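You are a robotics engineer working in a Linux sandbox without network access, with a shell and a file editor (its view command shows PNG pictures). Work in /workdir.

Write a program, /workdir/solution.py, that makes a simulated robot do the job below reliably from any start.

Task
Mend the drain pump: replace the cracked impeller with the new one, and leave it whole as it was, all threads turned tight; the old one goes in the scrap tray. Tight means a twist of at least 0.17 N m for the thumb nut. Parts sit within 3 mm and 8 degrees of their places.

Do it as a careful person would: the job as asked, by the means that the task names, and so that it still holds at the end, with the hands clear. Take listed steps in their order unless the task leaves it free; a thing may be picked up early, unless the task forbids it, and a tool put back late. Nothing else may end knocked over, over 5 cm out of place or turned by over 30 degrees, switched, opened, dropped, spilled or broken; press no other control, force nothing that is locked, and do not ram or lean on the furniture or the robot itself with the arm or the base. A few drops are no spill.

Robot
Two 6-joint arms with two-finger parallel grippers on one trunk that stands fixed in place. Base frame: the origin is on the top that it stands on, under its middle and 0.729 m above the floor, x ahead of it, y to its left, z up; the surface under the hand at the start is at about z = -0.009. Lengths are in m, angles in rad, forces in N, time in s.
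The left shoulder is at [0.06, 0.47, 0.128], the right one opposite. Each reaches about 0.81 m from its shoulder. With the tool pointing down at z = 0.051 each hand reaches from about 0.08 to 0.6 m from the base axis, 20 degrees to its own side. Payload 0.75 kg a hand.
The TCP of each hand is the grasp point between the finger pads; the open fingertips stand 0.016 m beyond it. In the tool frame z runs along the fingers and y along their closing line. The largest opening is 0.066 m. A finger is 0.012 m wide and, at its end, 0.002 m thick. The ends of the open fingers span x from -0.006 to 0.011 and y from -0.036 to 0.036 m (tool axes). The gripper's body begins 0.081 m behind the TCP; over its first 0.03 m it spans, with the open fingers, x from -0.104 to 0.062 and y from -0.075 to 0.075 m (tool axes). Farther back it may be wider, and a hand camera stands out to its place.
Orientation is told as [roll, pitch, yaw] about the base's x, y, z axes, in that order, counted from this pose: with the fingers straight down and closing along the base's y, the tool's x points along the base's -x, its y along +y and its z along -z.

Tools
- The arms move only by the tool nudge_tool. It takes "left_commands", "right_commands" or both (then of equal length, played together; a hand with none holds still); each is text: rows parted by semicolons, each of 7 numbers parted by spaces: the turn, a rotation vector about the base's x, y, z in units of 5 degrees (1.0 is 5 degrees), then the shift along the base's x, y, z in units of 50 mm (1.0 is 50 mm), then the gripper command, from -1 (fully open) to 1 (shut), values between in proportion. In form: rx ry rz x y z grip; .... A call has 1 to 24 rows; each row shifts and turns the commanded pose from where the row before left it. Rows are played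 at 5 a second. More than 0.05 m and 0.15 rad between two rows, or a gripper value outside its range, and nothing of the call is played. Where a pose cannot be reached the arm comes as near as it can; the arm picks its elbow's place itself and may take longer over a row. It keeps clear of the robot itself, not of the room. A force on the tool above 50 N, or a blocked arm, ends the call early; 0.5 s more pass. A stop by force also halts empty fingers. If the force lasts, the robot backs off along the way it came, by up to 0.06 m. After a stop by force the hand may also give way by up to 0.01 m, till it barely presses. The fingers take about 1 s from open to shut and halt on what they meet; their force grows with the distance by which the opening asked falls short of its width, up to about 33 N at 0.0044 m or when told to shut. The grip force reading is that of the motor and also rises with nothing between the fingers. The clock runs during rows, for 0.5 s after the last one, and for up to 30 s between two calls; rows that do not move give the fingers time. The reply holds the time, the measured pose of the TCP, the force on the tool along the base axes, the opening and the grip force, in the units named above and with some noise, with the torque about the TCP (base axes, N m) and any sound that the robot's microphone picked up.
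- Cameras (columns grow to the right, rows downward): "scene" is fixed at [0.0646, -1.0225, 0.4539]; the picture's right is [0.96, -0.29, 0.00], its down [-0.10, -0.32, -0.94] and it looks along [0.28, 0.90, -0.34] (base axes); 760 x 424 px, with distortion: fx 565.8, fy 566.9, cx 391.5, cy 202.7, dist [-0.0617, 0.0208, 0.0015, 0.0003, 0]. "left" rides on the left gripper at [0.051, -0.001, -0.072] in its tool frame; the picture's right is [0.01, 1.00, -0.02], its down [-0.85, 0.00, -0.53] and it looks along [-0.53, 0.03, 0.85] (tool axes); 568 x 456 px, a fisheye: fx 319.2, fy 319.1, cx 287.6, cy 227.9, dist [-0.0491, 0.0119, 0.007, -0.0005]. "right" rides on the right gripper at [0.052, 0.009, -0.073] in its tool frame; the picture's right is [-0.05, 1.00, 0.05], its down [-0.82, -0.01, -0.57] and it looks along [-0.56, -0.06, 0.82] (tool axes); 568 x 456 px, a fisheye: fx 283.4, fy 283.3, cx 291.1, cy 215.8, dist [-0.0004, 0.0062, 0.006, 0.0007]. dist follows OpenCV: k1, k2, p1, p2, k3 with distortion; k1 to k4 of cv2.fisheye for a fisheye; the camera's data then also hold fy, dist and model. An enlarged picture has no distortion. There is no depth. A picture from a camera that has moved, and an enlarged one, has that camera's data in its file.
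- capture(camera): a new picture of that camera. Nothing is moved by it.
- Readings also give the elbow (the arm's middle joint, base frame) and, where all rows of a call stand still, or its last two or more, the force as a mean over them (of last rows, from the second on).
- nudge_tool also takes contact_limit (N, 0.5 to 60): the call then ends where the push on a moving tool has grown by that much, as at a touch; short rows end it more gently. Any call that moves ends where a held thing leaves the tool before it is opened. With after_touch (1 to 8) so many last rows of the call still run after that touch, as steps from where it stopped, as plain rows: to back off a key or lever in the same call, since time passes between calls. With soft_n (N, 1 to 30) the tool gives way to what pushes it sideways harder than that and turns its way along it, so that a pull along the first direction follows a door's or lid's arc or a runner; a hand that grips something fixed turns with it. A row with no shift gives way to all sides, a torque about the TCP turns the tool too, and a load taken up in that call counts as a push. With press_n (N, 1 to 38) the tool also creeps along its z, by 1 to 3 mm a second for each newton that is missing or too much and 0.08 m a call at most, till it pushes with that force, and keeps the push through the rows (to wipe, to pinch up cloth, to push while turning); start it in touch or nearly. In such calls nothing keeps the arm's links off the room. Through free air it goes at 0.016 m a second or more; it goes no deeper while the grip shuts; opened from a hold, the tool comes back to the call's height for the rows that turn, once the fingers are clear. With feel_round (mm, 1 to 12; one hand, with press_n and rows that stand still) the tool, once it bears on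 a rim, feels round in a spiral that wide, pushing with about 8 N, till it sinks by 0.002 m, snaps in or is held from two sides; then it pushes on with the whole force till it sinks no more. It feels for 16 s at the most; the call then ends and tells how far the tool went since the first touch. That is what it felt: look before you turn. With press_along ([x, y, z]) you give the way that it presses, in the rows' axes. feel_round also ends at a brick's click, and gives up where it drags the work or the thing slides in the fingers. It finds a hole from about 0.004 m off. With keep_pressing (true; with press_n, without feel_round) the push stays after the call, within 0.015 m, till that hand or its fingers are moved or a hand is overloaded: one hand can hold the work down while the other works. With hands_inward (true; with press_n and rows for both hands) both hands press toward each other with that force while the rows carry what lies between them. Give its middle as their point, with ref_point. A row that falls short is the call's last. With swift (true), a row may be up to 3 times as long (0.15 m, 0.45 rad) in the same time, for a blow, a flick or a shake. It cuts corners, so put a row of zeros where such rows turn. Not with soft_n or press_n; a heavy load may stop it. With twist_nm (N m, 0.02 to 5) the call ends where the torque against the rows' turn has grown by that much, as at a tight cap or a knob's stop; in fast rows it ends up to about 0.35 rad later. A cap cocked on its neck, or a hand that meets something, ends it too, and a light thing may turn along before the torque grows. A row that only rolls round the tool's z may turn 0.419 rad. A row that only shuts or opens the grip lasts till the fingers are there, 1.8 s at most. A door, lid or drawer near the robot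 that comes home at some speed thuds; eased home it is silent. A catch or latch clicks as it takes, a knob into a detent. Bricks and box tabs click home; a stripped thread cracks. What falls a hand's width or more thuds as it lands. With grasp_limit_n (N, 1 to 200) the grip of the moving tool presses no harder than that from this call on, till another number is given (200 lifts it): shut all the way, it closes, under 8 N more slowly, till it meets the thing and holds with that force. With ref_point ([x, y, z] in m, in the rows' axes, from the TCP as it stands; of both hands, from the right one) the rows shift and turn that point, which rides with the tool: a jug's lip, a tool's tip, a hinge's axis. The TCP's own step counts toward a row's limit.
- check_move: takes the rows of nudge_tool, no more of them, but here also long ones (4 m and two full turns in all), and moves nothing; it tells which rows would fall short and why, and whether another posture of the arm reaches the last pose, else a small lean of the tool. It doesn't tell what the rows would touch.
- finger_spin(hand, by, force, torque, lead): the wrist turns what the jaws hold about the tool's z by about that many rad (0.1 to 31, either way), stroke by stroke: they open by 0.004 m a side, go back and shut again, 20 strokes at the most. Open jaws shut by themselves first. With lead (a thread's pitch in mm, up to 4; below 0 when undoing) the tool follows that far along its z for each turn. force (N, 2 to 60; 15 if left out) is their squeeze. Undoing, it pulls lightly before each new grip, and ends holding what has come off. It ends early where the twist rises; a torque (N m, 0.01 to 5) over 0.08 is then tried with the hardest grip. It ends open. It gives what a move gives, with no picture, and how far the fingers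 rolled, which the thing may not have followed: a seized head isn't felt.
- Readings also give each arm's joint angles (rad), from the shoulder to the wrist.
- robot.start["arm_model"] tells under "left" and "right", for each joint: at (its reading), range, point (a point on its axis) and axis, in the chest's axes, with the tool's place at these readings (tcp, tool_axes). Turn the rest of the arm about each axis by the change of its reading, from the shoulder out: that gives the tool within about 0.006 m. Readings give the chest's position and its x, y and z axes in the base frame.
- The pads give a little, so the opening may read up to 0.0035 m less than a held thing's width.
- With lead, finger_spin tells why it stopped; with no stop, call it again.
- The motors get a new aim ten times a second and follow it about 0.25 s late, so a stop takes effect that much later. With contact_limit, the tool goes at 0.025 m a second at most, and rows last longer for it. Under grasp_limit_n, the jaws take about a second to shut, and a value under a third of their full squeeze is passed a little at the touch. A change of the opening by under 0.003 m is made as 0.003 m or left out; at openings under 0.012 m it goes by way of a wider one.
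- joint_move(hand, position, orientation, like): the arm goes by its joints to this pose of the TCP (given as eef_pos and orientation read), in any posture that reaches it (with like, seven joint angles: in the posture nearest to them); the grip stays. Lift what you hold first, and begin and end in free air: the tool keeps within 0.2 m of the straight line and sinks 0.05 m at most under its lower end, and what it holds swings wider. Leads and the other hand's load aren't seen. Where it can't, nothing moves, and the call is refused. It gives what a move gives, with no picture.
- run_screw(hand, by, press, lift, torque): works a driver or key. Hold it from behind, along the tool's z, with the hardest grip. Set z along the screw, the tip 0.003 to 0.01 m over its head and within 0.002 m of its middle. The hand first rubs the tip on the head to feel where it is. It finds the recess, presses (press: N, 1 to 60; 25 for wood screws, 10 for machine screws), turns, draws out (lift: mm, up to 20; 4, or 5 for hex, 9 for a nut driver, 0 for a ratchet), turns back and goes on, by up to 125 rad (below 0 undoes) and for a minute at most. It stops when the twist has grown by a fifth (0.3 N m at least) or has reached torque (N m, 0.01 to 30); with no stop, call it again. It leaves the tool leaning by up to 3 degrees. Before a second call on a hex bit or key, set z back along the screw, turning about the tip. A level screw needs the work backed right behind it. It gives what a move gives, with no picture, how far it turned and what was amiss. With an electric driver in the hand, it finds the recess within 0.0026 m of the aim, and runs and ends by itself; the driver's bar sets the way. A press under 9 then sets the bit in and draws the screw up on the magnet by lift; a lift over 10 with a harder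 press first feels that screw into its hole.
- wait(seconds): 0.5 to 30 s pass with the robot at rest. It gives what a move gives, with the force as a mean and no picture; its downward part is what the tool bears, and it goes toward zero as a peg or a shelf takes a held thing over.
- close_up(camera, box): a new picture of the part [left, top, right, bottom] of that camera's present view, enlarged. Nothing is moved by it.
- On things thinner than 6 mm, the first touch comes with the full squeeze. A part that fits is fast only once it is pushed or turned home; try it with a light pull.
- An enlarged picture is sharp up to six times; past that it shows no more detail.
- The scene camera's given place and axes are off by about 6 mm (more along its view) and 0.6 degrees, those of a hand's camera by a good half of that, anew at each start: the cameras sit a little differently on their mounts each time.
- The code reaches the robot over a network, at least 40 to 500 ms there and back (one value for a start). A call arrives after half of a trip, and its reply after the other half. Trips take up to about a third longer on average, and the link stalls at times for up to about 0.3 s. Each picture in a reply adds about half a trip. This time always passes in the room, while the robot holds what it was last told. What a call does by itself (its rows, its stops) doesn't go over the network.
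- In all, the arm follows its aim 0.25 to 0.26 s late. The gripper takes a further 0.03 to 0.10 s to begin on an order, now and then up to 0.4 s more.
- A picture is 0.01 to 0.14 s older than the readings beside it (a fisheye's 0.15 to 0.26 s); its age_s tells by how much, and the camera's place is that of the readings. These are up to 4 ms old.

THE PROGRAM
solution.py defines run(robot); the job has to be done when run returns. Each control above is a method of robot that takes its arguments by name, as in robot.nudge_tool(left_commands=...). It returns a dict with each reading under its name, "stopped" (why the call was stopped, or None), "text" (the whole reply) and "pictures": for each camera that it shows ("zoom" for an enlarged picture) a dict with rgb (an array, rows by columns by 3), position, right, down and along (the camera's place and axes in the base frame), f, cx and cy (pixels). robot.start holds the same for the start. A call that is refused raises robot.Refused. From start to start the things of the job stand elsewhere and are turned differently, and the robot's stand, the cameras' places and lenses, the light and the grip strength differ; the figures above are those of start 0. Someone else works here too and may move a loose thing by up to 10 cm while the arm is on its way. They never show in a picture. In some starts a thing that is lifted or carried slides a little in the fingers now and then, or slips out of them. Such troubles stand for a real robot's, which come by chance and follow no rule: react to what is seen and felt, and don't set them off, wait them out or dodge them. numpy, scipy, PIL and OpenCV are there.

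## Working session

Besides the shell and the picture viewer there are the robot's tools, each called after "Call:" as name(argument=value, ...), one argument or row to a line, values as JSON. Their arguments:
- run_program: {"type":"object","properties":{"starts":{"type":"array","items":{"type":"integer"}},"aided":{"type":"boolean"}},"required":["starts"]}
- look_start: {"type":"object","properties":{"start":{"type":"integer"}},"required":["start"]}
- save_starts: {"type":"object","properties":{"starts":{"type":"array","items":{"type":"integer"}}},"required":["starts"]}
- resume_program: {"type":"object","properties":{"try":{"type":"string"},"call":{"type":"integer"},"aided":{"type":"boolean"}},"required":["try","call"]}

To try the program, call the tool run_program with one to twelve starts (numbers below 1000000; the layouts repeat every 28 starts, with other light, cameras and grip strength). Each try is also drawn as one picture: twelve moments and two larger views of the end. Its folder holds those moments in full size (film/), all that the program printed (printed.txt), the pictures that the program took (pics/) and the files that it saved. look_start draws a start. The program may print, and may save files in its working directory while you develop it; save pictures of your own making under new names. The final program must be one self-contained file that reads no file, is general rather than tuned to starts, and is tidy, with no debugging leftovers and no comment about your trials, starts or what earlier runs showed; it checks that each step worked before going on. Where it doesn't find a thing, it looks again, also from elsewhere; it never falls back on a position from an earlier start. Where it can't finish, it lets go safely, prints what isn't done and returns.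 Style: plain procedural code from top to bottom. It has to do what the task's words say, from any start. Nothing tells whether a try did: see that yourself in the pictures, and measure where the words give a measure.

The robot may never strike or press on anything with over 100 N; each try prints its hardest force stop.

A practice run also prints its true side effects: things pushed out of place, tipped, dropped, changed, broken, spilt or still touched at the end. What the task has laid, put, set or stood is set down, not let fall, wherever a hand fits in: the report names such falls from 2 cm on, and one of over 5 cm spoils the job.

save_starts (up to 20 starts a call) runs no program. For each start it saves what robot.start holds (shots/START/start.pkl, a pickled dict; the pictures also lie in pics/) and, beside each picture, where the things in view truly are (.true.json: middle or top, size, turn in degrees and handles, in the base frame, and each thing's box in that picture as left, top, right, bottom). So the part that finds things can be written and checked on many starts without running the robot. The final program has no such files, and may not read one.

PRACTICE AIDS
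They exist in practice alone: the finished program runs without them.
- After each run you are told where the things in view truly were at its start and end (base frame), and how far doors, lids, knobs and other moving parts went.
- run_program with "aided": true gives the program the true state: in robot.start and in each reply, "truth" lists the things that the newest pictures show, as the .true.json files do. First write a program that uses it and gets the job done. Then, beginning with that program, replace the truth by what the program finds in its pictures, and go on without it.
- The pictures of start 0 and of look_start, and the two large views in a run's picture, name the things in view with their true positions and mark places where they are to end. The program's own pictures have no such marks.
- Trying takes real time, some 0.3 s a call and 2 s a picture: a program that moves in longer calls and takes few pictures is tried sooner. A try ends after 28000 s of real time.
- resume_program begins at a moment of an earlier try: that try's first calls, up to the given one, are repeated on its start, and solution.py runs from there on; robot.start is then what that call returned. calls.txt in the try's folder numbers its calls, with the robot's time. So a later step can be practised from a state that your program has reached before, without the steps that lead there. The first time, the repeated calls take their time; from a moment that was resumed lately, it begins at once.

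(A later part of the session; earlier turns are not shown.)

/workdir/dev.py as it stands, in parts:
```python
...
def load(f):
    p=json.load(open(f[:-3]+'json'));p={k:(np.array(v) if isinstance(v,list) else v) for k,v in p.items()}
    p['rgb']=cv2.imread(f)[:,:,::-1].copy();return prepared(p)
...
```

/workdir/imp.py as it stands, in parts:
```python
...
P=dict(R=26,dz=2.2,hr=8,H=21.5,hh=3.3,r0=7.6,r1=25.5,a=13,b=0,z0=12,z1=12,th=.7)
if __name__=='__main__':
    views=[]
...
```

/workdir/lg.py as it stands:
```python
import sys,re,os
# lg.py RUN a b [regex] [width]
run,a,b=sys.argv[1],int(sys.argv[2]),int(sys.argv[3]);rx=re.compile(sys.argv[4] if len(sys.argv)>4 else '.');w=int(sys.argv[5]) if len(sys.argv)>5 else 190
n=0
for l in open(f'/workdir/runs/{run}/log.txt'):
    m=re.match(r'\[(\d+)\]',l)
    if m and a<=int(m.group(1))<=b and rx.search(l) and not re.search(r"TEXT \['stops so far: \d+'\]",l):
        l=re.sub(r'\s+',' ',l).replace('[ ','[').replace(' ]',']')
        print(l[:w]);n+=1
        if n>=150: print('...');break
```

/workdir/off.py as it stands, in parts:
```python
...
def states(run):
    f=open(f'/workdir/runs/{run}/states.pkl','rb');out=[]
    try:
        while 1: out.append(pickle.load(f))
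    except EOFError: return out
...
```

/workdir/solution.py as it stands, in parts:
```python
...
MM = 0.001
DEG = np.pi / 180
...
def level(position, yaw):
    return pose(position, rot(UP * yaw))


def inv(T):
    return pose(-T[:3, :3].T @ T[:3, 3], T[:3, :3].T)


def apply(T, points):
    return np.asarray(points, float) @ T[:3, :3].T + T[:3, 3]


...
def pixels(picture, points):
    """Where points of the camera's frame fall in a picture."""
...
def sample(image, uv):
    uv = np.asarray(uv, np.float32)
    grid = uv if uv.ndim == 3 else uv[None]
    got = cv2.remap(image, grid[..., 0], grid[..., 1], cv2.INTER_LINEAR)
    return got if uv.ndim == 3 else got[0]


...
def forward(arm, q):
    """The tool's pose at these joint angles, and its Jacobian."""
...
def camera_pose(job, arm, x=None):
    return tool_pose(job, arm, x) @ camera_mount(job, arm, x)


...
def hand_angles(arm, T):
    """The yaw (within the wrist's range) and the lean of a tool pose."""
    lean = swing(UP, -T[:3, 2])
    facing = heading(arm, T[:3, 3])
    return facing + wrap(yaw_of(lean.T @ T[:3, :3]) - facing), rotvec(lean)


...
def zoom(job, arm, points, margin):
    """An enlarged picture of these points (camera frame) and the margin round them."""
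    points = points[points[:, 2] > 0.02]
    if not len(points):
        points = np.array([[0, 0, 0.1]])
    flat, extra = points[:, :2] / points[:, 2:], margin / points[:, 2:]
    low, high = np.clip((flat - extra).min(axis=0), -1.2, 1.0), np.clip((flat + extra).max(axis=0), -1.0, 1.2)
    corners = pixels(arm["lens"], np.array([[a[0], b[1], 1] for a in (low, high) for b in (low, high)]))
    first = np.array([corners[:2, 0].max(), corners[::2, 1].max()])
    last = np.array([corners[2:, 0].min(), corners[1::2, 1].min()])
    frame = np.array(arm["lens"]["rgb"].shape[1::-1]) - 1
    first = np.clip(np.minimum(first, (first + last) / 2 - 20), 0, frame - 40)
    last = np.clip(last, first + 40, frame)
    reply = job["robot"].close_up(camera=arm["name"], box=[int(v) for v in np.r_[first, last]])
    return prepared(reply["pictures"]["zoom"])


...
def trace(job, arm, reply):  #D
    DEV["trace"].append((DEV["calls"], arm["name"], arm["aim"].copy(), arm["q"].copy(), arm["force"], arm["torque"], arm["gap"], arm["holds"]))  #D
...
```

```bash
cd /workdir && cat > jt.py <<'EOF'
import pickle,numpy as np,sys
exec(open('/workdir/solution.py').read())
np.set_printoptions(precision=1,suppress=True,linewidth=200)
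run,a,b=sys.argv[1],int(sys.argv[2]),int(sys.argv[3])
job=pickle.load(open(f'/workdir/runs/{run}/states.pkl','rb'))[2]
for k,n,aim,q,F,M,gap,h in pickle.load(open(f'/workdir/runs/{run}/trace.pkl','rb')):
    if a<=k<=b:
        arm=job['arms'][n];T,J=forward(arm,q);print(k,n[0],'z %.1f'%(T[2,3]*1000),'q',(q[1:3]*1000).round(0),'lead',((aim-q)*1000).round(0)[[1,2,4]],'tau',(J.T@np.r_[F,M])[[1,2,4]],'F',F,'Jz',(J[2,[1,2,4]]*100).round(0))
EOF
python3 jt.py 033_start24 331 346; python3 lg.py 033_start0 0 2000 'drive' 100 | head -1; python3 lg.py 033_start9 0 2000 'drive' 100 | head -1;
```

```text
331 r z 106.6 q [ 464. 1360.] lead [-22. -15.   2.] tau [ 1.5  0.9 -0. ] F [ 0.3  0.3 -3.1] Jz [-54. -35.  -6.]
332 r z 107.0 q [ 463. 1359.] lead [-33. -33.   8.] tau [5.9 4.  0.7] F [ -0.2  -0.6 -11.1] Jz [-54. -35.  -6.]
333 r z 107.2 q [ 463. 1359.] lead [-41. -37.   5.] tau [7.  4.7 0.8] F [ -1.    0.1 -13. ] Jz [-54. -35.  -6.]
334 r z 107.3 q [ 464. 1356.] lead [-49. -40.  -0.] tau [9.5 6.1 0.9] F [  1.2  -0.3 -17.8] Jz [-54. -35.  -6.]
335 r z 107.4 q [ 464. 1357.] lead [-55. -47.  -2.] tau [8.7 6.3 1.4] F [ -0.2  -2.9 -16. ] Jz [-54. -35.  -6.]
336 r z 110.9 q [ 464. 1343.] lead [-62. -38. -18.] tau [9.  7.1 1.9] F [ -1.8  -4.8 -16.5] Jz [-54. -35.  -6.]
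337 r z 110.9 q [ 465. 1343.] lead [-64. -31.  -9.] tau [ 6.8  3.2 -0.1] F [  2.4   4.7 -12.4] Jz [-54. -35.  -6.]
338 r z 110.9 q [ 465. 1343.] lead [-71. -36. -11.] tau [7.9 4.4 0.4] F [  0.5   2.8 -14.6] Jz [-54. -35.  -6.]
339 r z 111.1 q [ 464. 1343.] lead [-77. -42. -13.] tau [8.2 4.6 0.5] F [  2.    2.8 -14.8] Jz [-54. -35.  -6.]
340 r z 111.2 q [ 464. 1344.] lead [-83. -49. -13.] tau [9.9 5.8 0.6] F [  1.4   2.3 -18.4] Jz [-54. -35.  -6.]
341 r z 111.9 q [ 465. 1340.] lead [-90. -54. -17.] tau [10.6  7.4  1.6] F [ -0.1  -2.  -19.5] Jz [-54. -35.  -6.]
342 r z 112.3 q [ 464. 1340.] lead [-97. -57. -20.] tau [11.   7.4  1.4] F [  1.4  -1.4 -20.1] Jz [-54. -35.  -6.]
343 r z 112.4 q [ 464. 1339.] lead [-104.  -62.  -23.] tau [10.6  6.8  1.2] F [  1.1   0.7 -19.2] Jz [-54. -35.  -6.]
344 r z 113.6 q [ 464. 1336.] lead [-111.  -64.  -28.] tau [12.2  8.7  1.9] F [ -0.9  -2.3 -22.3] Jz [-54. -36.  -6.]
345 r z 115.9 q [ 464. 1329.] lead [-118.  -67.  -27.] tau [12.5  7.3  1. ] F [  0.2   4.  -22.4] Jz [-54. -36.  -6.]
346 r z 194.3 q [ 371. 1263.] lead [-20. -34.   8.] tau [0.9 0.8 0.3] F [-0.6 -0.3 -1.7] Jz [-56. -40. -10.]
[297] drive [0.3 0.4 22.1 4.1 -1.5 -0.4] newtons 2.0 F [-1.2 -0.4 -13.8] M [0.15 -0.06 0.03] 
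[338] drive [-0. 0.4 22.9 3. 2. 0.7] newtons 2.0 F [2.1 3.1 -10.5] M [0.15 -0.09 0.06] 
```

```bash
cd /workdir && python3 jt.py 033_start0 296 312; python3 lg.py 033_start24 400 2000 'drive' 100 | head -1;  python3 jt.py 033_start24 330 330; a=$(python3 lg.py 033_start24 400 2000 'drive' 100 | head -1 | sed -E 's/^\[([0-9]+).*/\1/'); python3 jt.py 033_start24 $((a-1)) $((a+12))
```

```text
296 r z 100.9 q [ 300. 1639.] lead [-18. -11.  -0.] tau [2.5 1.9 0.3] F [-1.7  0.1 -5.4] Jz [-48. -33.  -4.]
297 r z 101.4 q [ 301. 1636.] lead [-31. -25.   1.] tau [6.4 4.7 0.7] F [ -1.2  -0.4 -13.8] Jz [-48. -33.  -4.]
298 r z 101.5 q [ 301. 1634.] lead [-38. -30.  -2.] tau [6.6 5.  0.9] F [ -1.9  -0.9 -13.8] Jz [-48. -33.  -4.]
299 r z 103.3 q [ 300. 1630.] lead [-42. -31. -10.] tau [8.  6.3 1.2] F [ -1.5  -2.3 -16.8] Jz [-48. -33.  -4.]
300 r z 103.4 q [ 301. 1628.] lead [-45. -29.  -6.] tau [7.8 5.6 0.8] F [ -1.2   0.  -16.5] Jz [-48. -33.  -4.]
301 r z 104.0 q [ 300. 1627.] lead [-49. -31.  -9.] tau [8.2 6.1 1. ] F [ -2.1  -0.5 -17.4] Jz [-48. -33.  -4.]
302 r z 105.0 q [ 301. 1621.] lead [-57. -36. -16.] tau [7.8 6.1 1.2] F [ -1.4  -2.2 -16.3] Jz [-48. -33.  -4.]
303 r z 105.6 q [ 301. 1619.] lead [-62. -35. -16.] tau [8.4 6.2 1. ] F [ -1.1  -0.6 -17.6] Jz [-48. -33.  -4.]
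304 r z 106.5 q [ 301. 1616.] lead [-69. -36. -18.] tau [8.6 5.7 0.7] F [  0.6   0.8 -17.7] Jz [-48. -33.  -4.]
305 r z 108.2 q [ 299. 1614.] lead [-73. -39. -18.] tau [9.5 7.3 1.3] F [ -0.6  -2.5 -19.8] Jz [-48. -33.  -4.]
306 r z 108.6 q [ 299. 1612.] lead [-76. -38. -19.] tau [9.4 7.  1.2] F [ -1.7  -0.7 -19.7] Jz [-48. -33.  -4.]
307 r z 108.6 q [ 299. 1612.] lead [-82. -45. -18.] tau [9.4 5.8 0.5] F [  1.7   2.6 -19.3] Jz [-48. -33.  -4.]
308 r z 109.4 q [ 299. 1610.] lead [-88. -49. -22.] tau [10.9  8.5  1.7] F [ -1.6  -2.8 -22.4] Jz [-48. -33.  -4.]
309 r z 109.8 q [ 299. 1608.] lead [-95. -53. -26.] tau [10.7  7.9  1.3] F [  0.   -1.8 -22. ] Jz [-48. -33.  -4.]
310 r z 112.6 q [ 299. 1600.] lead [-100.  -51.  -30.] tau [10.5  8.6  1.9] F [ -0.9  -4.5 -21.4] Jz [-48. -33.  -4.]
311 r z 167.6 q [ 228. 1545.] lead [-28. -11.  -7.] tau [1.3 1.2 0.3] F [-0.1 -0.9 -2.7] Jz [-49. -37.  -7.]
312 l z 266.7 q [-350. 1804.] lead [-84. -35. 136.] tau [0.4 0.8 0.2] F [-1.   0.4 -2.2] Jz [-26. -31.  -1.]
[531] drive [-0.1 -0.9 -19. -19.9 0.7 9.5] newtons 2.0 F [-0.5 0.2 7.7] M [-0.07 0.09 0.05] 
330 l z 84.2 q [ 318. 1891.] lead [ 36.  38. -23.] tau [-10.3  -6.8   1.5] F [ 0.5 -0.2 24.5] Jz [-42. -27.   6.]
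530 r z 120.2 q [ 570. 1111.] lead [ -2.  16. -16.] tau [-7.1 -4.2 -0.3] F [-0.9  0.  13.3] Jz [-55. -34.  -4.]
531 r z 120.2 q [ 569. 1113.] lead [-6.  3. -3.] tau [-4.1 -2.5 -0.2] F [-0.5  0.2  7.7] Jz [-55. -34.  -4.]
532 r z 120.2 q [ 569. 1113.] lead [ 1.  3. -2.] tau [-3.8 -1.8  0.2] F [-0.4 -2.3  7. ] Jz [-55. -34.  -4.]
533 r z 120.2 q [ 569. 1114.] lead [8. 6. 0.] tau [-6.9 -4.4 -0.6] F [ 0.9  0.5 12.7] Jz [-55. -34.  -4.]
534 r z 118.5 q [ 573. 1111.] lead [10. 10. -0.] tau [-6.4 -3.1  0.2] F [-2.1 -3.5 11.6] Jz [-55. -34.  -4.]
535 r z 118.5 q [ 573. 1111.] lead [15.  8.  2.] tau [-6.9 -4.5 -0.6] F [ 0.3  1.1 12.7] Jz [-55. -34.  -4.]
536 r z 118.5 q [ 573. 1111.] lead [21. 13.  3.] tau [-8.3 -4.3  0.1] F [-1.  -3.8 15. ] Jz [-55. -34.  -4.]
537 r z 118.2 q [ 573. 1111.] lead [27. 18.  5.] tau [-10.7  -6.9  -1. ] F [ 0.1  1.8 19.6] Jz [-55. -34.  -4.]
538 r z 116.1 q [ 578. 1110.] lead [30. 25.  5.] tau [-10.7  -6.8  -1.1] F [ 0.4  0.8 19.1] Jz [-55. -34.  -4.]
539 r z 116.1 q [ 578. 1110.] lead [34. 24.  5.] tau [-11.7  -7.2  -0.9] F [ 0.2  0.2 21.3] Jz [-55. -34.  -4.]
540 r z 116.1 q [ 578. 1110.] lead [41. 30.  6.] tau [-12.7  -7.8  -1. ] F [-0.5  0.2 22.8] Jz [-55. -34.  -4.]
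541 r z 115.9 q [ 578. 1110.] lead [47. 35.  8.] tau [-14.7  -9.2  -1.2] F [-0.2  1.3 26.7] Jz [-55. -34.  -4.]
542 r z 110.8 q [ 586. 1114.] lead [47. 36. 11.] tau [-14.1  -8.6  -1.1] F [-0.9  0.  25.2] Jz [-55. -34.  -4.]
543 r z 107.5 q [ 582. 1132.] lead [54. 45. 17.] tau [-19.4 -13.9  -3.1] F [ 1.8  9.5 35.2] Jz [-55. -34.  -4.]
```

```bash
cd /workdir && python3 lg.py 033_start24 392 545 'creep \[\S+ \S+ -?[0-9]\.|studs \[|hold new|drive|put on|seated' 120 | cut -c1-110
```

```text
[400] studs [0.22 0.4 0. 0.01 0. -0.11] 
[401] hold new impeller [0. -0. 0.1 -0.2 1.2 2.7] 
[419] studs [0.21 0.34 0.01 0.01 0.01 -0.12] 
[420] hold new impeller [0.1 -0. -0. 0.2 3.2 2.3] 
[429] creep [-0.1 -0.7 -2.8 1.2 -6.7 -4.5] behind 4.9 F [0. 0.9 1.8] 
[430] creep [-0.5 -0.7 -2.1 -1. -6.4 -4.6] behind 6.7 F [0. 4.7 7.9] 
[435] studs [0.83 0.66 0.01 0. 0.01 -1.12] 
[436] hold new impeller [0. -0. 0. -0.1 1.5 0.6] 
[443] creep [-0.1 -0.4 -6. 1.6 -2.3 -0.5] behind 4.7 F [1.3 5.6 1.1] 
[454] studs [0.38 0.27 0.01 0. 0.01 0.5] 
[455] hold new impeller [0.1 -0. -0. 1.2 3.6 2.7] 
[471] studs [0.12 0.23 0.02 -0. 0.01 -0.45] 
[472] hold new impeller [0. 0. -0. 0. 0.4 1.2] 
[483] creep [-0.2 -0.9 -3.3 -9.6 6.5 0.7] behind 14.0 F [2.3 2.8 7.6] 
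[489] studs [0.4 0.45 0.01 0. 0.01 -0.36] 
[490] hold new impeller [0. 0. -0. 0.6 2.6 1.9] 
[517] studs [0.19 0.07 0.02 -0.01 0.01 -0.19] 
[518] hold new impeller [-0. -0. -0. 0.3 -0.6 2.9] 
[531] drive [-0.1 -0.9 -19. -19.9 0.7 9.5] newtons 2.0 F [-0.5 0.2 7.7] M [-0.07 0.09 0.05] 
[532] drive [-0. -0.9 -19. -19.9 0.7 9.5] newtons 5.0 F [-0.4 -2.3 7.] M [-0.05 0.01 0.05] 
[533] drive [-0.1 -0.9 -19. -19.6 2.8 8.8] newtons 8.0 F [0.9 0.5 12.7] M [-0.09 0.09 0.06] 
[534] drive [0.1 -0.9 -17.3 -15.2 2.2 7.2] newtons 11.0 F [-2.1 -3.5 11.6] M [0.08 -0.05 -0.02] 
[535] drive [0.1 -0.9 -17.3 -15.2 2.2 7.2] newtons 11.0 F [0.3 1.1 12.7] M [-0.09 0.03 -0.02] 
[536] drive [0.1 -0.9 -17.3 -15.2 2.2 7.2] newtons 14.0 F [-1. -3.8 15.] M [0.12 0.02 0.] 
[537] drive [0.1 -1. -17. -15.2 2.2 7.2] newtons 17.0 F [0.1 1.8 19.6] M [-0.11 0.01 0.02] 
[538] drive [0.2 -1. -14.9 -11.4 0.7 7.4] newtons 20.0 F [0.4 0.8 19.1] M [0.12 -0.06 -0.05] 
[539] drive [0.2 -1. -14.9 -11.4 0.7 7.4] newtons 20.0 F [0.2 0.2 21.3] M [0.01 0.03 0.01] 
[540] drive [0.3 -1. -14.9 -11.4 0.7 7.4] newtons 23.0 F [-0.5 0.2 22.8] M [0.1 0.02 0.04] 
[541] drive [0.3 -1.1 -14.7 -11.4 0.7 7.4] newtons 26.0 F [-0.2 1.3 26.7] M [-0.07 0.04 -0.04] 
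[542] drive [0.5 -0.3 -9.6 -3.2 -1.4 6.1] newtons 29.0 F [-0.9 0. 25.2] M [0.18 -0.07 0.02] 
[543] drive [0.9 -0.2 -6.3 -7.8 0.6 5.1] newtons 29.0 F [1.8 9.5 35.2] M [-0.15 0.04 0.] 
[544] drive [0.9 -0.2 -6.3 -6.2 -0.5 5.] newtons 29.0 F [-1.7 -3.9 26.9] M [0.14 -0.06 0.] 
[545] drive [0.9 -0.2 -6.3 -6.2 -0.5 5.] newtons 32.0 F [1.9 3.1 35.2] M [-0.15 -0.01 -0.01] 
[545] put on new impeller [0.9 -0.2 -0.3 -6.2 -0.5 5.] 
```

```bash
cd /workdir && python3 lg.py 033_start24 400 470 'creep|settle' 120 | cut -c1-100;python3 lg.py 033_start24 518 531 'creep|settle' 120 | cut -c1-100
```

```text
[402] creep [0.2 0.7 -28.2 3.8 -3.5 2.] behind 0.0 F [2.4 8.4 0.9] 
[403] creep [0.2 1.3 -25.1 3. -2.9 2.2] behind 1.4 F [2.5 7.4 1.7] 
[404] creep [-0.2 -0.1 -23.9 -2.3 -1.6 1.9] behind 4.7 F [1.4 6.2 1.6] 
[405] creep [-0.1 -0.4 -20.9 -3.9 -0.4 2.] behind 6.2 F [1.5 5.7 2.] 
[406] creep [0.4 1.3 -11.7 1.3 -1.7 4.7] behind 1.5 F [2.3 6.6 1.] 
[407] creep [0.2 0.3 -11.6 -2.9 -2.4 2.2] behind 5.9 F [1.2 4.1 1.2] 
[408] creep [-0. -0.4 -9.2 -7.5 -0.3 2.1] behind 8.0 F [1.9 4.8 1.3] 
[409] creep [0.1 -0.5 -5.1 -7.5 -0.3 2.3] behind 8.4 F [2.1 4.6 1.3] 
[410] creep [-0.6 0. -2.1 -7.5 -0.2 4.4] behind 8.4 F [2. 6.6 3.4] 
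[411] creep [-0.5 0. -2. -10.3 -0.7 7.1] behind 10.4 F [1.4 5.7 5.4] 
[412] creep [-0.4 -0.1 -2.1 -11.4 -2.2 10.7] behind 12.5 F [0.4 3.5 6.3] 
[413] creep [-0.4 -0.1 -2.1 -17.6 1.1 11.6] behind 14.7 F [1.6 3.7 6.8] 
[414] creep [-0.4 -0.1 -2.1 -21.7 4. 13.7] behind 16.8 F [0.2 2.1 9.] 
[421] creep [0.1 0.3 -31.9 8. -7.8 2.9] behind 0.0 F [-2.5 -7.3 -2.3] 
[422] creep [-0.6 -2.2 -32.2 -0.3 -5.6 2.4] behind 4.7 F [0.2 0.5 1.2] 
[423] creep [0.5 0.4 -21. 10.1 -8.1 2.5] behind 0.0 F [1.8 5.2 1.5] 
[424] creep [-0.2 -1.3 -20.7 2.1 -7.3 0.8] behind 4.2 F [1.1 3. 3.1] 
[425] creep [0.4 0.2 -13. 8.9 -9.7 0.4] behind 1.0 F [1.2 5. 0.7] 
[426] creep [0.4 -0.3 -8.9 5.9 -8.8 -1.6] behind 1.4 F [0.9 2.3 0.5] 
[427] creep [0.8 0.9 -3.4 9.5 -8.9 -1.1] behind 0.4 F [1.5 4.8 1.4] 
[428] creep [0.7 0.3 -2.7 6.4 -8. -5.2] behind 2.3 F [0.7 2.7 0.3] 
[429] creep [-0.1 -0.7 -2.8 1.2 -6.7 -4.5] behind 4.9 F [0. 0.9 1.8] 
[430] creep [-0.5 -0.7 -2.1 -1. -6.4 -4.6] behind 6.7 F [0. 4.7 7.9] 
[437] creep [1. 0.1 -30. 9.1 -3.9 2.] behind 1.7 F [3. 7.3 2.] 
[438] creep [1. -0.1 -26.1 9.1 -3.9 0.1] behind 2.3 F [2.3 7.5 1.5] 
[439] creep [0.8 -0.8 -21.8 5.5 -3.8 1.] behind 2.5 F [2.4 7.8 1.7] 
[440] creep [-0.1 1. -15.4 8.5 -4.7 0.4] behind 0.6 F [2. 8.6 0.7] 
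[441] creep [0. 0.4 -11.8 5.5 -3.8 -0.6] behind 1.6 F [2.4 7.7 0.4] 
[442] creep [-0.1 -0.1 -10. 3.2 -3.4 -0.7] behind 4.3 F [1.8 3.7 0.6] 
[443] creep [-0.1 -0.4 -6. 1.6 -2.3 -0.5] behind 4.7 F [1.3 5.6 1.1] 
[444] creep [0.2 0.3 -2.4 1.6 -2.3 -2.4] behind 4.7 F [1.2 7.2 1.6] 
[445] creep [0.3 0.2 -2.3 -2.8 -1.6 -2.7] behind 7.0 F [1.6 6.7 2.7] 
[446] creep [0.3 0.2 -2.3 -2.8 -1.6 -2.7] behind 9.3 F [1.5 4.4 4.7] 
[447] creep [0.4 0.2 -2.3 -6.4 -1.5 -3.] behind 11.6 F [0.5 3.2 6.8] 
[448] creep [0.3 0. -2.3 -10.8 -0.8 -3.3] behind 13.9 F [-0.4 3.3 6.9] 
[449] creep [0.3 -0.1 -2.2 -14.9 2.1 -3.2] behind 16.1 F [-0.7 1.3 9.] 
[456] creep [0.6 -0.2 -35. 1.3 -7.1 0.4] behind 1.4 F [-0.9 -6. -1.8] 
[457] creep [-0.2 -2.9 -34.9 -9.1 -4.6 0.7] behind 5.7 F [0.1 0.3 1.6] 
[458] creep [0.8 -0.5 -23.4 0.7 -7.9 -0.4] behind 0.0 F [1.2 5.9 0.3] 
[459] creep [1.1 0.1 -17.7 2.4 -9. -2.2] behind 0.0 F [0.9 4.8 2.4] 
[460] creep [-0.2 -0.7 -16.6 -2.3 -6.9 -0.3] behind 3.4 F [0.6 3.8 2.2] 
[461] creep [-0. 0.6 -10.8 1.8 -9.8 -0.1] behind 2.1 F [1.3 5. 0.8] 
[462] creep [0.4 0.4 -7.2 1. -9.2 0.1] behind 3.0 F [0.2 0.2 -0.2] 
[463] creep [0.4 0.6 -3.2 -1.5 -7.5 -1.8] behind 3.4 F [0.9 2. 0.8] 
[464] creep [0.1 0.1 -2.5 -2.3 -6.9 -1.7] behind 5.2 F [0.4 3. 2.2] 
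[465] creep [0.1 0.1 -2.5 -2.3 -6.9 -1.7] behind 7.7 F [-0.1 2. 4.6] 
[466] creep [-0. -0.3 -2.3 -6.7 -6.2 -1.] behind 10.0 F [0.7 1.6 9.3] 
[519] creep [1. -1.2 -32. -8.6 -3.9 5.7] behind 3.1 F [-0.3 -0.3 1.] 
[520] creep [-0.1 0.2 -26. -4.7 -5.3 8.1] behind 1.6 F [-0.7 1.5 1.9] 
[521] creep [-0.1 -0.2 -22.1 -6.9 -5. 6.1] behind 2.2 F [-1.1 1.7 1.6] 
[522] creep [0.2 1. -16.4 -3.3 -5.1 6.6] behind 1.0 F [0.4 3.1 1.9] 
[523] creep [-0.4 -0.4 -14.9 -10.2 -2.7 6.4] behind 4.0 F [0.1 0.6 2.2] 
[524] creep [-0.2 -1. -10.9 -10.7 -3.5 6.3] behind 4.5 F [0.7 0.7 2.6] 
[525] creep [0. 0.5 -4.7 -5.3 -6.1 4.7] behind 2.8 F [0.3 2.5 1.1] 
[526] creep [0.3 0.2 -2.9 -9.1 -4.6 6.6] behind 3.8 F [-0.1 1.6 2.2] 
[527] creep [0. -0.2 -2.3 -10.7 -3.5 6.6] behind 5.7 F [-0.7 -0.3 4.1] 
[528] creep [-0.3 -0.7 -1.5 -12.3 -2.3 6.7] behind 7.3 F [0.2 1.2 6.2] 
[529] creep [0. -0.8 -0. -14.2 -3.4 8.4] behind 7.3 F [-0.2 1.6 8.] 
[530] creep [-0. -0.8 -11. -19.4 -2.1 9.1] behind 6.0 F [-0.9 0. 13.3] 
```

```bash
cd /workdir && for s in 0 2 4 9 11 17 19 24; do echo "== $s"; grep -B14 'put on new' runs/033_start$s/log.txt | grep drive | tr -d '[]' | awk '{printf "%s:%s(%d) ",$10,$5,$14}'; echo; grep -E 'TIGHT|STAYS|heard|TEXT' runs/033_start$s/log.txt | grep -v 'joint_move' | sed -E 's/ +/ /g' | cut -c1-170; done
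```

```text
== 0
2.0:-15.8(2) 5.0:-15.8(3) 8.0:-14.9(8) 11.0:-11.3(11) 11.0:-8.9(12) 11.0:-6.8(12) 11.0:-5.5(14) 14.0:-5.5(19) 17.0:-5.5(20) 20.0:-5.5(22) 23.0:-5.4(25) 26.0:-5.3(28) 29.0:-4.5(30) 32.0:-3.6(30) 
[619] TIGHT [0.02 0.01 0.03 0.03 0.09 0.09 0.16 0.17 0.18 0.24 0.24 0.28] rub 0.050
[780] TIGHT [ 0.02 -0.02 -0. -0.01 0.01 0.01 0.08 0.16 0.19 0.23 0.28 0.35] rub 0.063
[805] TIGHT [0. 0.19 0.32 0.37] rub 0.052
== 2
2.0:-18.8(1) 5.0:-18.7(5) 8.0:-18.7(9) 11.0:-17.5(11) 14.0:-16.5(17) 17.0:-15.4(19) 20.0:-13.9(21) 23.0:-12.8(27) 26.0:-12.6(25) 29.0:-10.3(26) 29.0:-8.3(28) 29.0:-5.4(28) 29.0:-5.3(32) 32.0:-5.1(39) 
[106] STAYS ON left nut 0.01065993833377546
[120] STAYS ON left nut 0.009824346495692637
[133] STAYS ON left nut 0.008624560518699809
[230] STAYS ON right nut 0.010740087819057692
[240] STAYS ON right nut 0.009568357302954411
[254] STAYS ON right nut 0.008951182565026805
[342] TEXT nudge_tool ['stopped in row 4 (left hand): the held thing left the tool; the commanded pose is now the measured one']
== 4
2.0:-6.3(0) 5.0:-5.9(5) 8.0:-5.7(10) 11.0:-5.7(15) 14.0:-5.7(16) 17.0:-5.7(19) 20.0:-5.7(22) 23.0:-5.7(23) 26.0:-5.7(31) 29.0:-5.7(30) 32.0:-5.6(31) 
[113] STAYS ON left nut 0.008534477857509298
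[128] STAYS ON left nut 0.00742410581616737
[241] STAYS ON right nut 0.010780303185598944
[255] STAYS ON right nut 0.009751686164015755
[964] TIGHT [0. 0.04 0.09 0.14 0.16 0.23 0.22 0.31] rub 0.061
[1103] TIGHT [ 0. -0.02 0.03 -0. 0.04 0.09 0.14 0.15 0.17 0.21 0.31 0.34] rub 0.061
[1135] TIGHT [0. 0.2 0.23 0.32] rub 0.068
== 9
11.0:-17.4(13) 11.0:-17.2(15) 14.0:-17.1(18) 17.0:-14.8(18) 17.0:-14.8(19) 20.0:-13.2(21) 20.0:-13.2(20) 23.0:-12.8(24) 26.0:-11.(24) 26.0:-8.3(24) 26.0:-5.6(28) 26.0:-5.6(32) 29.0:-5.3(33) 32.0:-4.6(34) 
[107] STAYS ON left nut 0.010478656221591526
[212] STAYS ON right nut 0.010778240048462562
[625] TIGHT [0.03 0.04 0.02 0.02 0.03 0.03 0.07 0.12 0.17 0.17 0.26 0.3 ] rub 0.046
[781] TIGHT [ 0.03 0.02 0.06 0.05 -0. 0.04 0.06 0.09 0.09 0.18 0.23 0.32] rub 0.051
[809] TIGHT [0. 0.17 0.33 0.4 ] rub 0.051
== 11
8.0:-19.2(11) 11.0:-17.(14) 11.0:-17.(16) 14.0:-17.(19) 17.0:-15.2(19) 17.0:-15.2(21) 20.0:-15.2(23) 23.0:-13.3(25) 23.0:-12.2(25) 26.0:-9.3(26) 26.0:-7.4(25) 26.0:-6.(31) 29.0:-6.(35) 32.0:-6.(37) 
[345] TEXT nudge_tool ["right hand out of reach, approached as far as the arm can: row 13 (row 13: the arm would meet the robot's body; short by 0.005 m and 0.052 rad)"]
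[346] TEXT nudge_tool ["right hand out of reach, approached as far as the arm can: row 1 (row 1: the arm would meet the robot's body; short by 0.011 m and 0.087 rad)"]
[621] TIGHT [ 0.05 -0.01 0.01 0.02 0.07 0.07 0.04 0.08 0.18 0.15 0.22 0.3 ] rub 0.046
[772] TIGHT [ 0. -0.04 0.04 0.03 0.01 0.04 0.16 0.14 0.2 0.21 0.27 0.29] rub 0.049
[800] TIGHT [0. 0.31 0.33] rub 0.045
== 17
2.0:-6.8(2) 5.0:-5.3(8) 8.0:-5.2(12) 11.0:-5.2(15) 14.0:-5.2(15) 17.0:-5.1(23) 20.0:-5.1(21) 23.0:-3.7(31) 26.0:-3.7(30) 29.0:-3.7(31) 32.0:-3.7(38) 
[98] STAYS ON left nut 0.01108993367029465
[109] STAYS ON left nut 0.010332620014939786
[202] STAYS ON right nut 0.011078482263668449
[213] STAYS ON right nut 0.010055239454760362
[654] TIGHT [ 0.13 0.18 0.24 0.23 0.24 0.24 0.22 0.15 0.1 0.09 -0.03 0.39] rub 0.042
[815] TIGHT [ 0.01 -0. 0.02 0.04 -0.03 0.04 0.12 0.14 0.19 0.23 0.27 0.37] rub 0.064
[839] TIGHT [0. 0.17 0.4 ] rub 0.041
== 19
2.0:-6.1(3) 2.0:-5.5(6) 5.0:-5.5(10) 8.0:-5.5(14) 11.0:-5.5(18) 14.0:-5.5(16) 17.0:-5.5(25) 20.0:-5.5(23) 23.0:-5.5(24) 26.0:-5.6(26) 29.0:-5.5(30) 32.0:-4.3(32) 
[103] STAYS ON left nut 0.011472708779707769
[194] STAYS ON right nut 0.01154266169760007
[731] TIGHT [0. 0.03 0.02 0.04 0.02 0.02 0.1 0.13 0.15 0.19 0.24 0.32] rub 0.047
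[863] TIGHT [0.03 0.02 0.02 0.04 0.03 0.12 0.1 0.06 0.14 0.17 0.27 0.27] rub 0.048
[889] TIGHT [0. 0.19 0.29 0.39] rub 0.046
== 24
5.0:-19.(7) 8.0:-19.(12) 11.0:-17.3(11) 11.0:-17.3(12) 14.0:-17.3(15) 17.0:-17.(19) 20.0:-14.9(19) 20.0:-14.9(21) 23.0:-14.9(22) 26.0:-14.7(26) 29.0:-9.6(25) 29.0:-6.3(35) 29.0:-6.3(26) 32.0:-6.3(35) 
[107] STAYS ON left nut 0.010971586498897207
[205] STAYS ON right nut 0.010323834014742572
[786] TIGHT [0.07 0.03 0.04 0.03 0.07 0.09 0.04 0.07 0.21 0.21 0.25 0.29] rub 0.051
[947] TIGHT [0.04 0.04 0. 0.1 0.08 0.11 0.17 0.16 0.17 0.2 0.25 0.31] rub 0.056
[972] TIGHT [0. 0.24 0.39] rub 0.057
```

```bash
cd /workdir && ls runs/033_start4/pics | sed -n '130,136p'; cat > rect.py <<'EOF'
import pickle,numpy as np,sys,glob,json
exec(open('/workdir/solution.py').read())
def allof(f):
    f=open(f,'rb');o=[]
    while True:
        try:o.append(pickle.load(f))
        except EOFError:return o
def at(run,call):
    job=[j for c,t,j in allof(f'runs/{run}/states.pkl') if c<=call][-1]
    for k,n,aim,q,F,M,gap,h in pickle.load(open(f'runs/{run}/trace.pkl','rb')):
        if k<=call: job['arms'][n].update(q=q,gap=gap,holds=h,read=forward(job['arms'][n],q)[0])
    calls=[l.split() for l in open(f'runs/{run}/calls.txt')]
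    idx=[int(c[0]) for c in calls if c[-1]=='close_up'].index(call)
    f=sorted(glob.glob(f'runs/{run}/pics/*zoom*.png'))[idx]
    pic=json.load(open(f[:-4]+'.json'));pic['rgb']=cv2.imread(f)[:,:,::-1].copy()
    return job,pic
if __name__=='__main__':
  ims=[]
  for run,call,c,yaw in(('033_start4',423,(0.362,-0.259,0.029),12),('033_start11',325,(0.269,-0.247,0.024),-26)):
    job,pic=at(run,call);arm=job['arms']['right']
    s=np.arange(-75,75,.25)*MM
    g=np.stack(np.meshgrid(s,s,[0],indexing='ij'),-1).reshape(-1,3)
    uv=pixels(pic,apply(inv(camera_pose(job,arm))@level(c,yaw*DEG),g)).reshape(600,600,2)
    im=sample(pic['rgb'],uv)[:,:,::-1].copy()
    im[20::40,20::40]=255;im[21::40,20::40]=255
    ims.append(im)
  cv2.imwrite('v/a.jpg',np.hstack(ims))
EOF
python3 rect.py
```

```text
183_zoom.png
194_zoom.json
194_zoom.png
197_zoom.json
197_zoom.png
201_zoom.json
201_zoom.png
```

View /workdir/v/a.jpg

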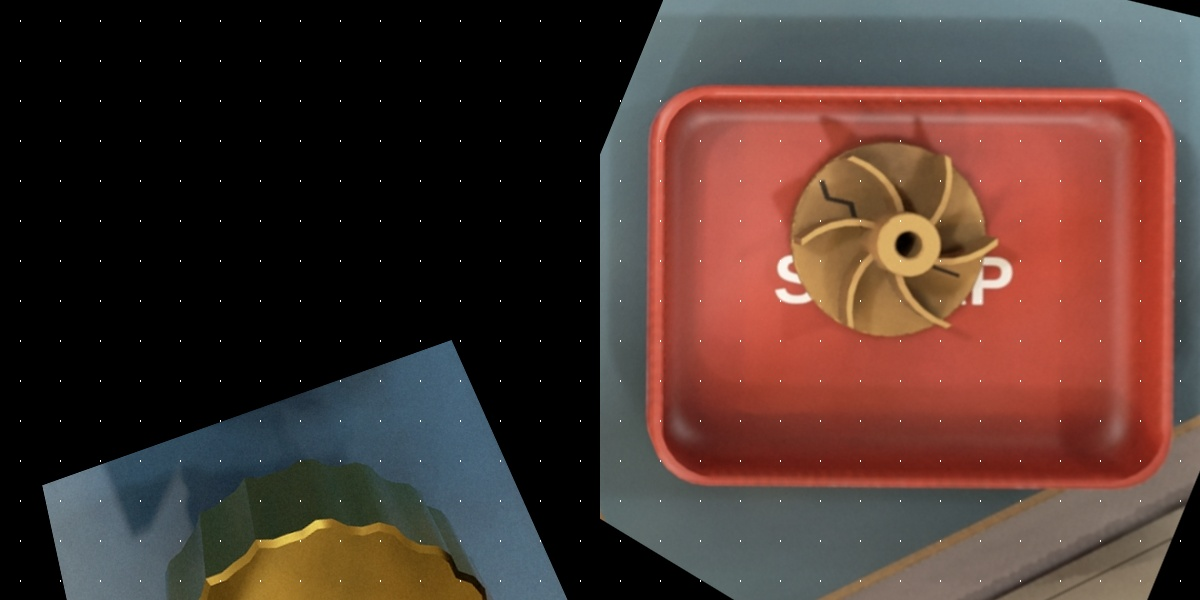

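```bash
cd /workdir && python3 - <<'EOF'
s=open('rect.py').read()
a=s.index("    calls=[");b=s.index("    pic=json")
s=s[:a]+"    f=f'runs/{run}/pics/{call:03d}_zoom.png'\n"+s[b:]
open('rect.py','w').write(s)
EOF
ls runs/033_start4/pics | grep -E '^42[0-9]'; for s in 0 2 4 9 11 17 19 24; do echo "== $s"; grep -B1 'CHECKPOINT \(s[6-9]\|s10\|end\)' runs/033_start$s/log.txt | grep seated | sed -E 's/ +/ /g' | cut -d' ' -f3- | sed -E 's/yaw \S+//' | tr '\n' ';'; echo; done; python3 - <<'EOF'
import pickle,numpy as np
exec(open('/workdir/solution.py').read())
job=pickle.load(open('/workdir/runs/033_start11/states.pkl','rb'))[2];arm=job['arms']['right']
for k,n,aim,q,F,M,gap,h in pickle.load(open('/workdir/runs/033_start11/trace.pkl','rb')):
    if 343<=k<=358: T=forward(arm,q)[0];print(k,T[:3,3],hand_angles(arm,T),q)
EOF
```

```text
429_zoom.json
429_zoom.png
== 0
new impeller 0.83 [-0.13 -0.1 -0.31]  tilt 0.3;housing 0.83 [ 0.14 -0.15 0.14]  tilt 0.3;cover 0.87 [-0.11 0.5 -0.14]  tilt 0.1;left nut 0.83 [-0.09 0.11 -0.01]  tilt 0.2;right nut 0.81 [0.11 0.17 0.21]  tilt 0.1;left nut 0.83 [ 0.2 0.07 -0.09]  tilt 0.1;
== 2
new impeller 0.84 [ 0.03 0.15 -0.52]  tilt 0.5;housing 0.84 [ 0.02 -0.03 -0.01]  tilt 0.1;cover 0.90 [-0.35 1.61 -0.07]  tilt 0.2;
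== 4
new impeller 0.80 [ 0.01 0.63 -0.45]  tilt 0.3;housing 0.81 [-0.27 0.52 -0.12]  tilt 0.2;cover 0.89 [-1.36 -0.04 -0.02]  tilt 0.3;left nut 0.85 [-0.02 -0.54 0.88]  tilt 0.6;right nut 0.88 [ 0.55 -0.01 -0.02]  tilt 0.4;left nut 0.85 [ 0.76 -0.62 0.76]  tilt 0.6;
== 9
new impeller 0.81 [-0.26 -0.16 -0.07]  tilt 0.2;housing 0.84 [-0.16 -0.47 0.17]  tilt 0.4;cover 0.86 [0.48 0.37 0.29]  tilt 0.3;left nut 0.90 [ 0.88 -0.4 0.31]  tilt 0.4;right nut 0.87 [ 1.29 -1.21 0.15]  tilt 0.4;left nut 0.90 [ 0.54 -0.65 0.45]  tilt 0.4;
== 11
new impeller 0.80 [-0.16 -0.35 -0.06]  tilt 0.1;housing 0.86 [-0.21 0.65 -1.85]  tilt 0.2;cover 0.88 [ 0.36 -0.02 -0.25]  tilt 0.3;left nut 0.86 [1.04 0.16 0.26]  tilt 0.5;right nut 0.89 [0.13 0.27 0.29]  tilt 0.4;left nut 0.91 [0.83 0.08 0.16]  tilt 0.5;
== 17
new impeller 0.82 [ 0.16 -0.11 -0.29]  tilt 0.2;housing 0.77 [-0.08 -0.15 -0.1 ]  tilt 0.2;cover 0.87 [ 0.03 -0.56 -0.12]  tilt 0.3;left nut 0.77 [ 0.31 -0.63 0.59]  tilt 0.2;right nut 0.86 [ 0.29 -1.02 -0.26]  tilt 0.4;left nut 0.79 [-0.14 -0.81 0.18]  tilt 0.3;
== 19
new impeller 0.81 [-0.1 -0.31 -0.48]  tilt 0.2;housing 0.84 [ 0.08 0.25 -0.94]  tilt 0.5;cover 0.91 [-0.45 -2.23 -0.05]  tilt 0.4;left nut 0.94 [ 0.27 -0.51 0.44]  tilt 0.3;right nut 0.80 [0.85 0.67 0.37]  tilt 0.3;left nut 0.90 [ 0.46 0.77 -0.14]  tilt 0.4;
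== 24
new impeller 0.81 [ 0.04 -0.51 -0.02]  tilt 0.2;housing 0.82 [-0.05 -0.07 -0.03]  tilt 0.2;cover 0.81 [ 0.29 -0.08 -0.12]  tilt 0.3;left nut 0.85 [ 0.55 -0.49 -0.03]  tilt 0.2;right nut 0.84 [ 0.33 -0.31 -0.26]  tilt 0.2;left nut 0.86 [ 0.15 -0.51 -0.08]  tilt 0.0;
343 [-0.0182 -0.1102  0.038 ] (3.028322035358517, array([ 0.0027, -0.0647,  0.    ])) [ 1.8193  0.22    1.9548 -0.0772  0.9819 -1.1667]
345 [ 0.0243 -0.0952  0.1711] (2.647294974938637, array([-0.0007, -0.0792,  0.    ])) [ 1.7074  0.0787  1.6667 -0.0801  1.4088 -0.9276]
346 [ 0.0245 -0.0951  0.1712] (2.645296109642808, array([-0.0009, -0.0792,  0.    ])) [ 1.7068  0.079   1.666  -0.0801  1.4093 -0.9262]
354 [ 0.0244 -0.0942  0.206 ] (2.6372600031130475, array([-0.0024, -0.0787,  0.    ])) [ 1.7064  0.0694  1.5613 -0.0784  1.5246 -0.9278]
355 [ 0.2152 -0.0223  0.278 ] (1.531883808122554, array([-0.0286, -0.0669,  0.    ])) [ 1.2675  0.5118  0.6588 -0.0791  1.9781 -0.2965]
358 [ 0.2162 -0.0295  0.1458] (0.959892754442865, array([-0.0388, -0.0607,  0.    ])) [ 1.2595  0.4053  1.2828 -0.0698  1.473   0.3061]
```

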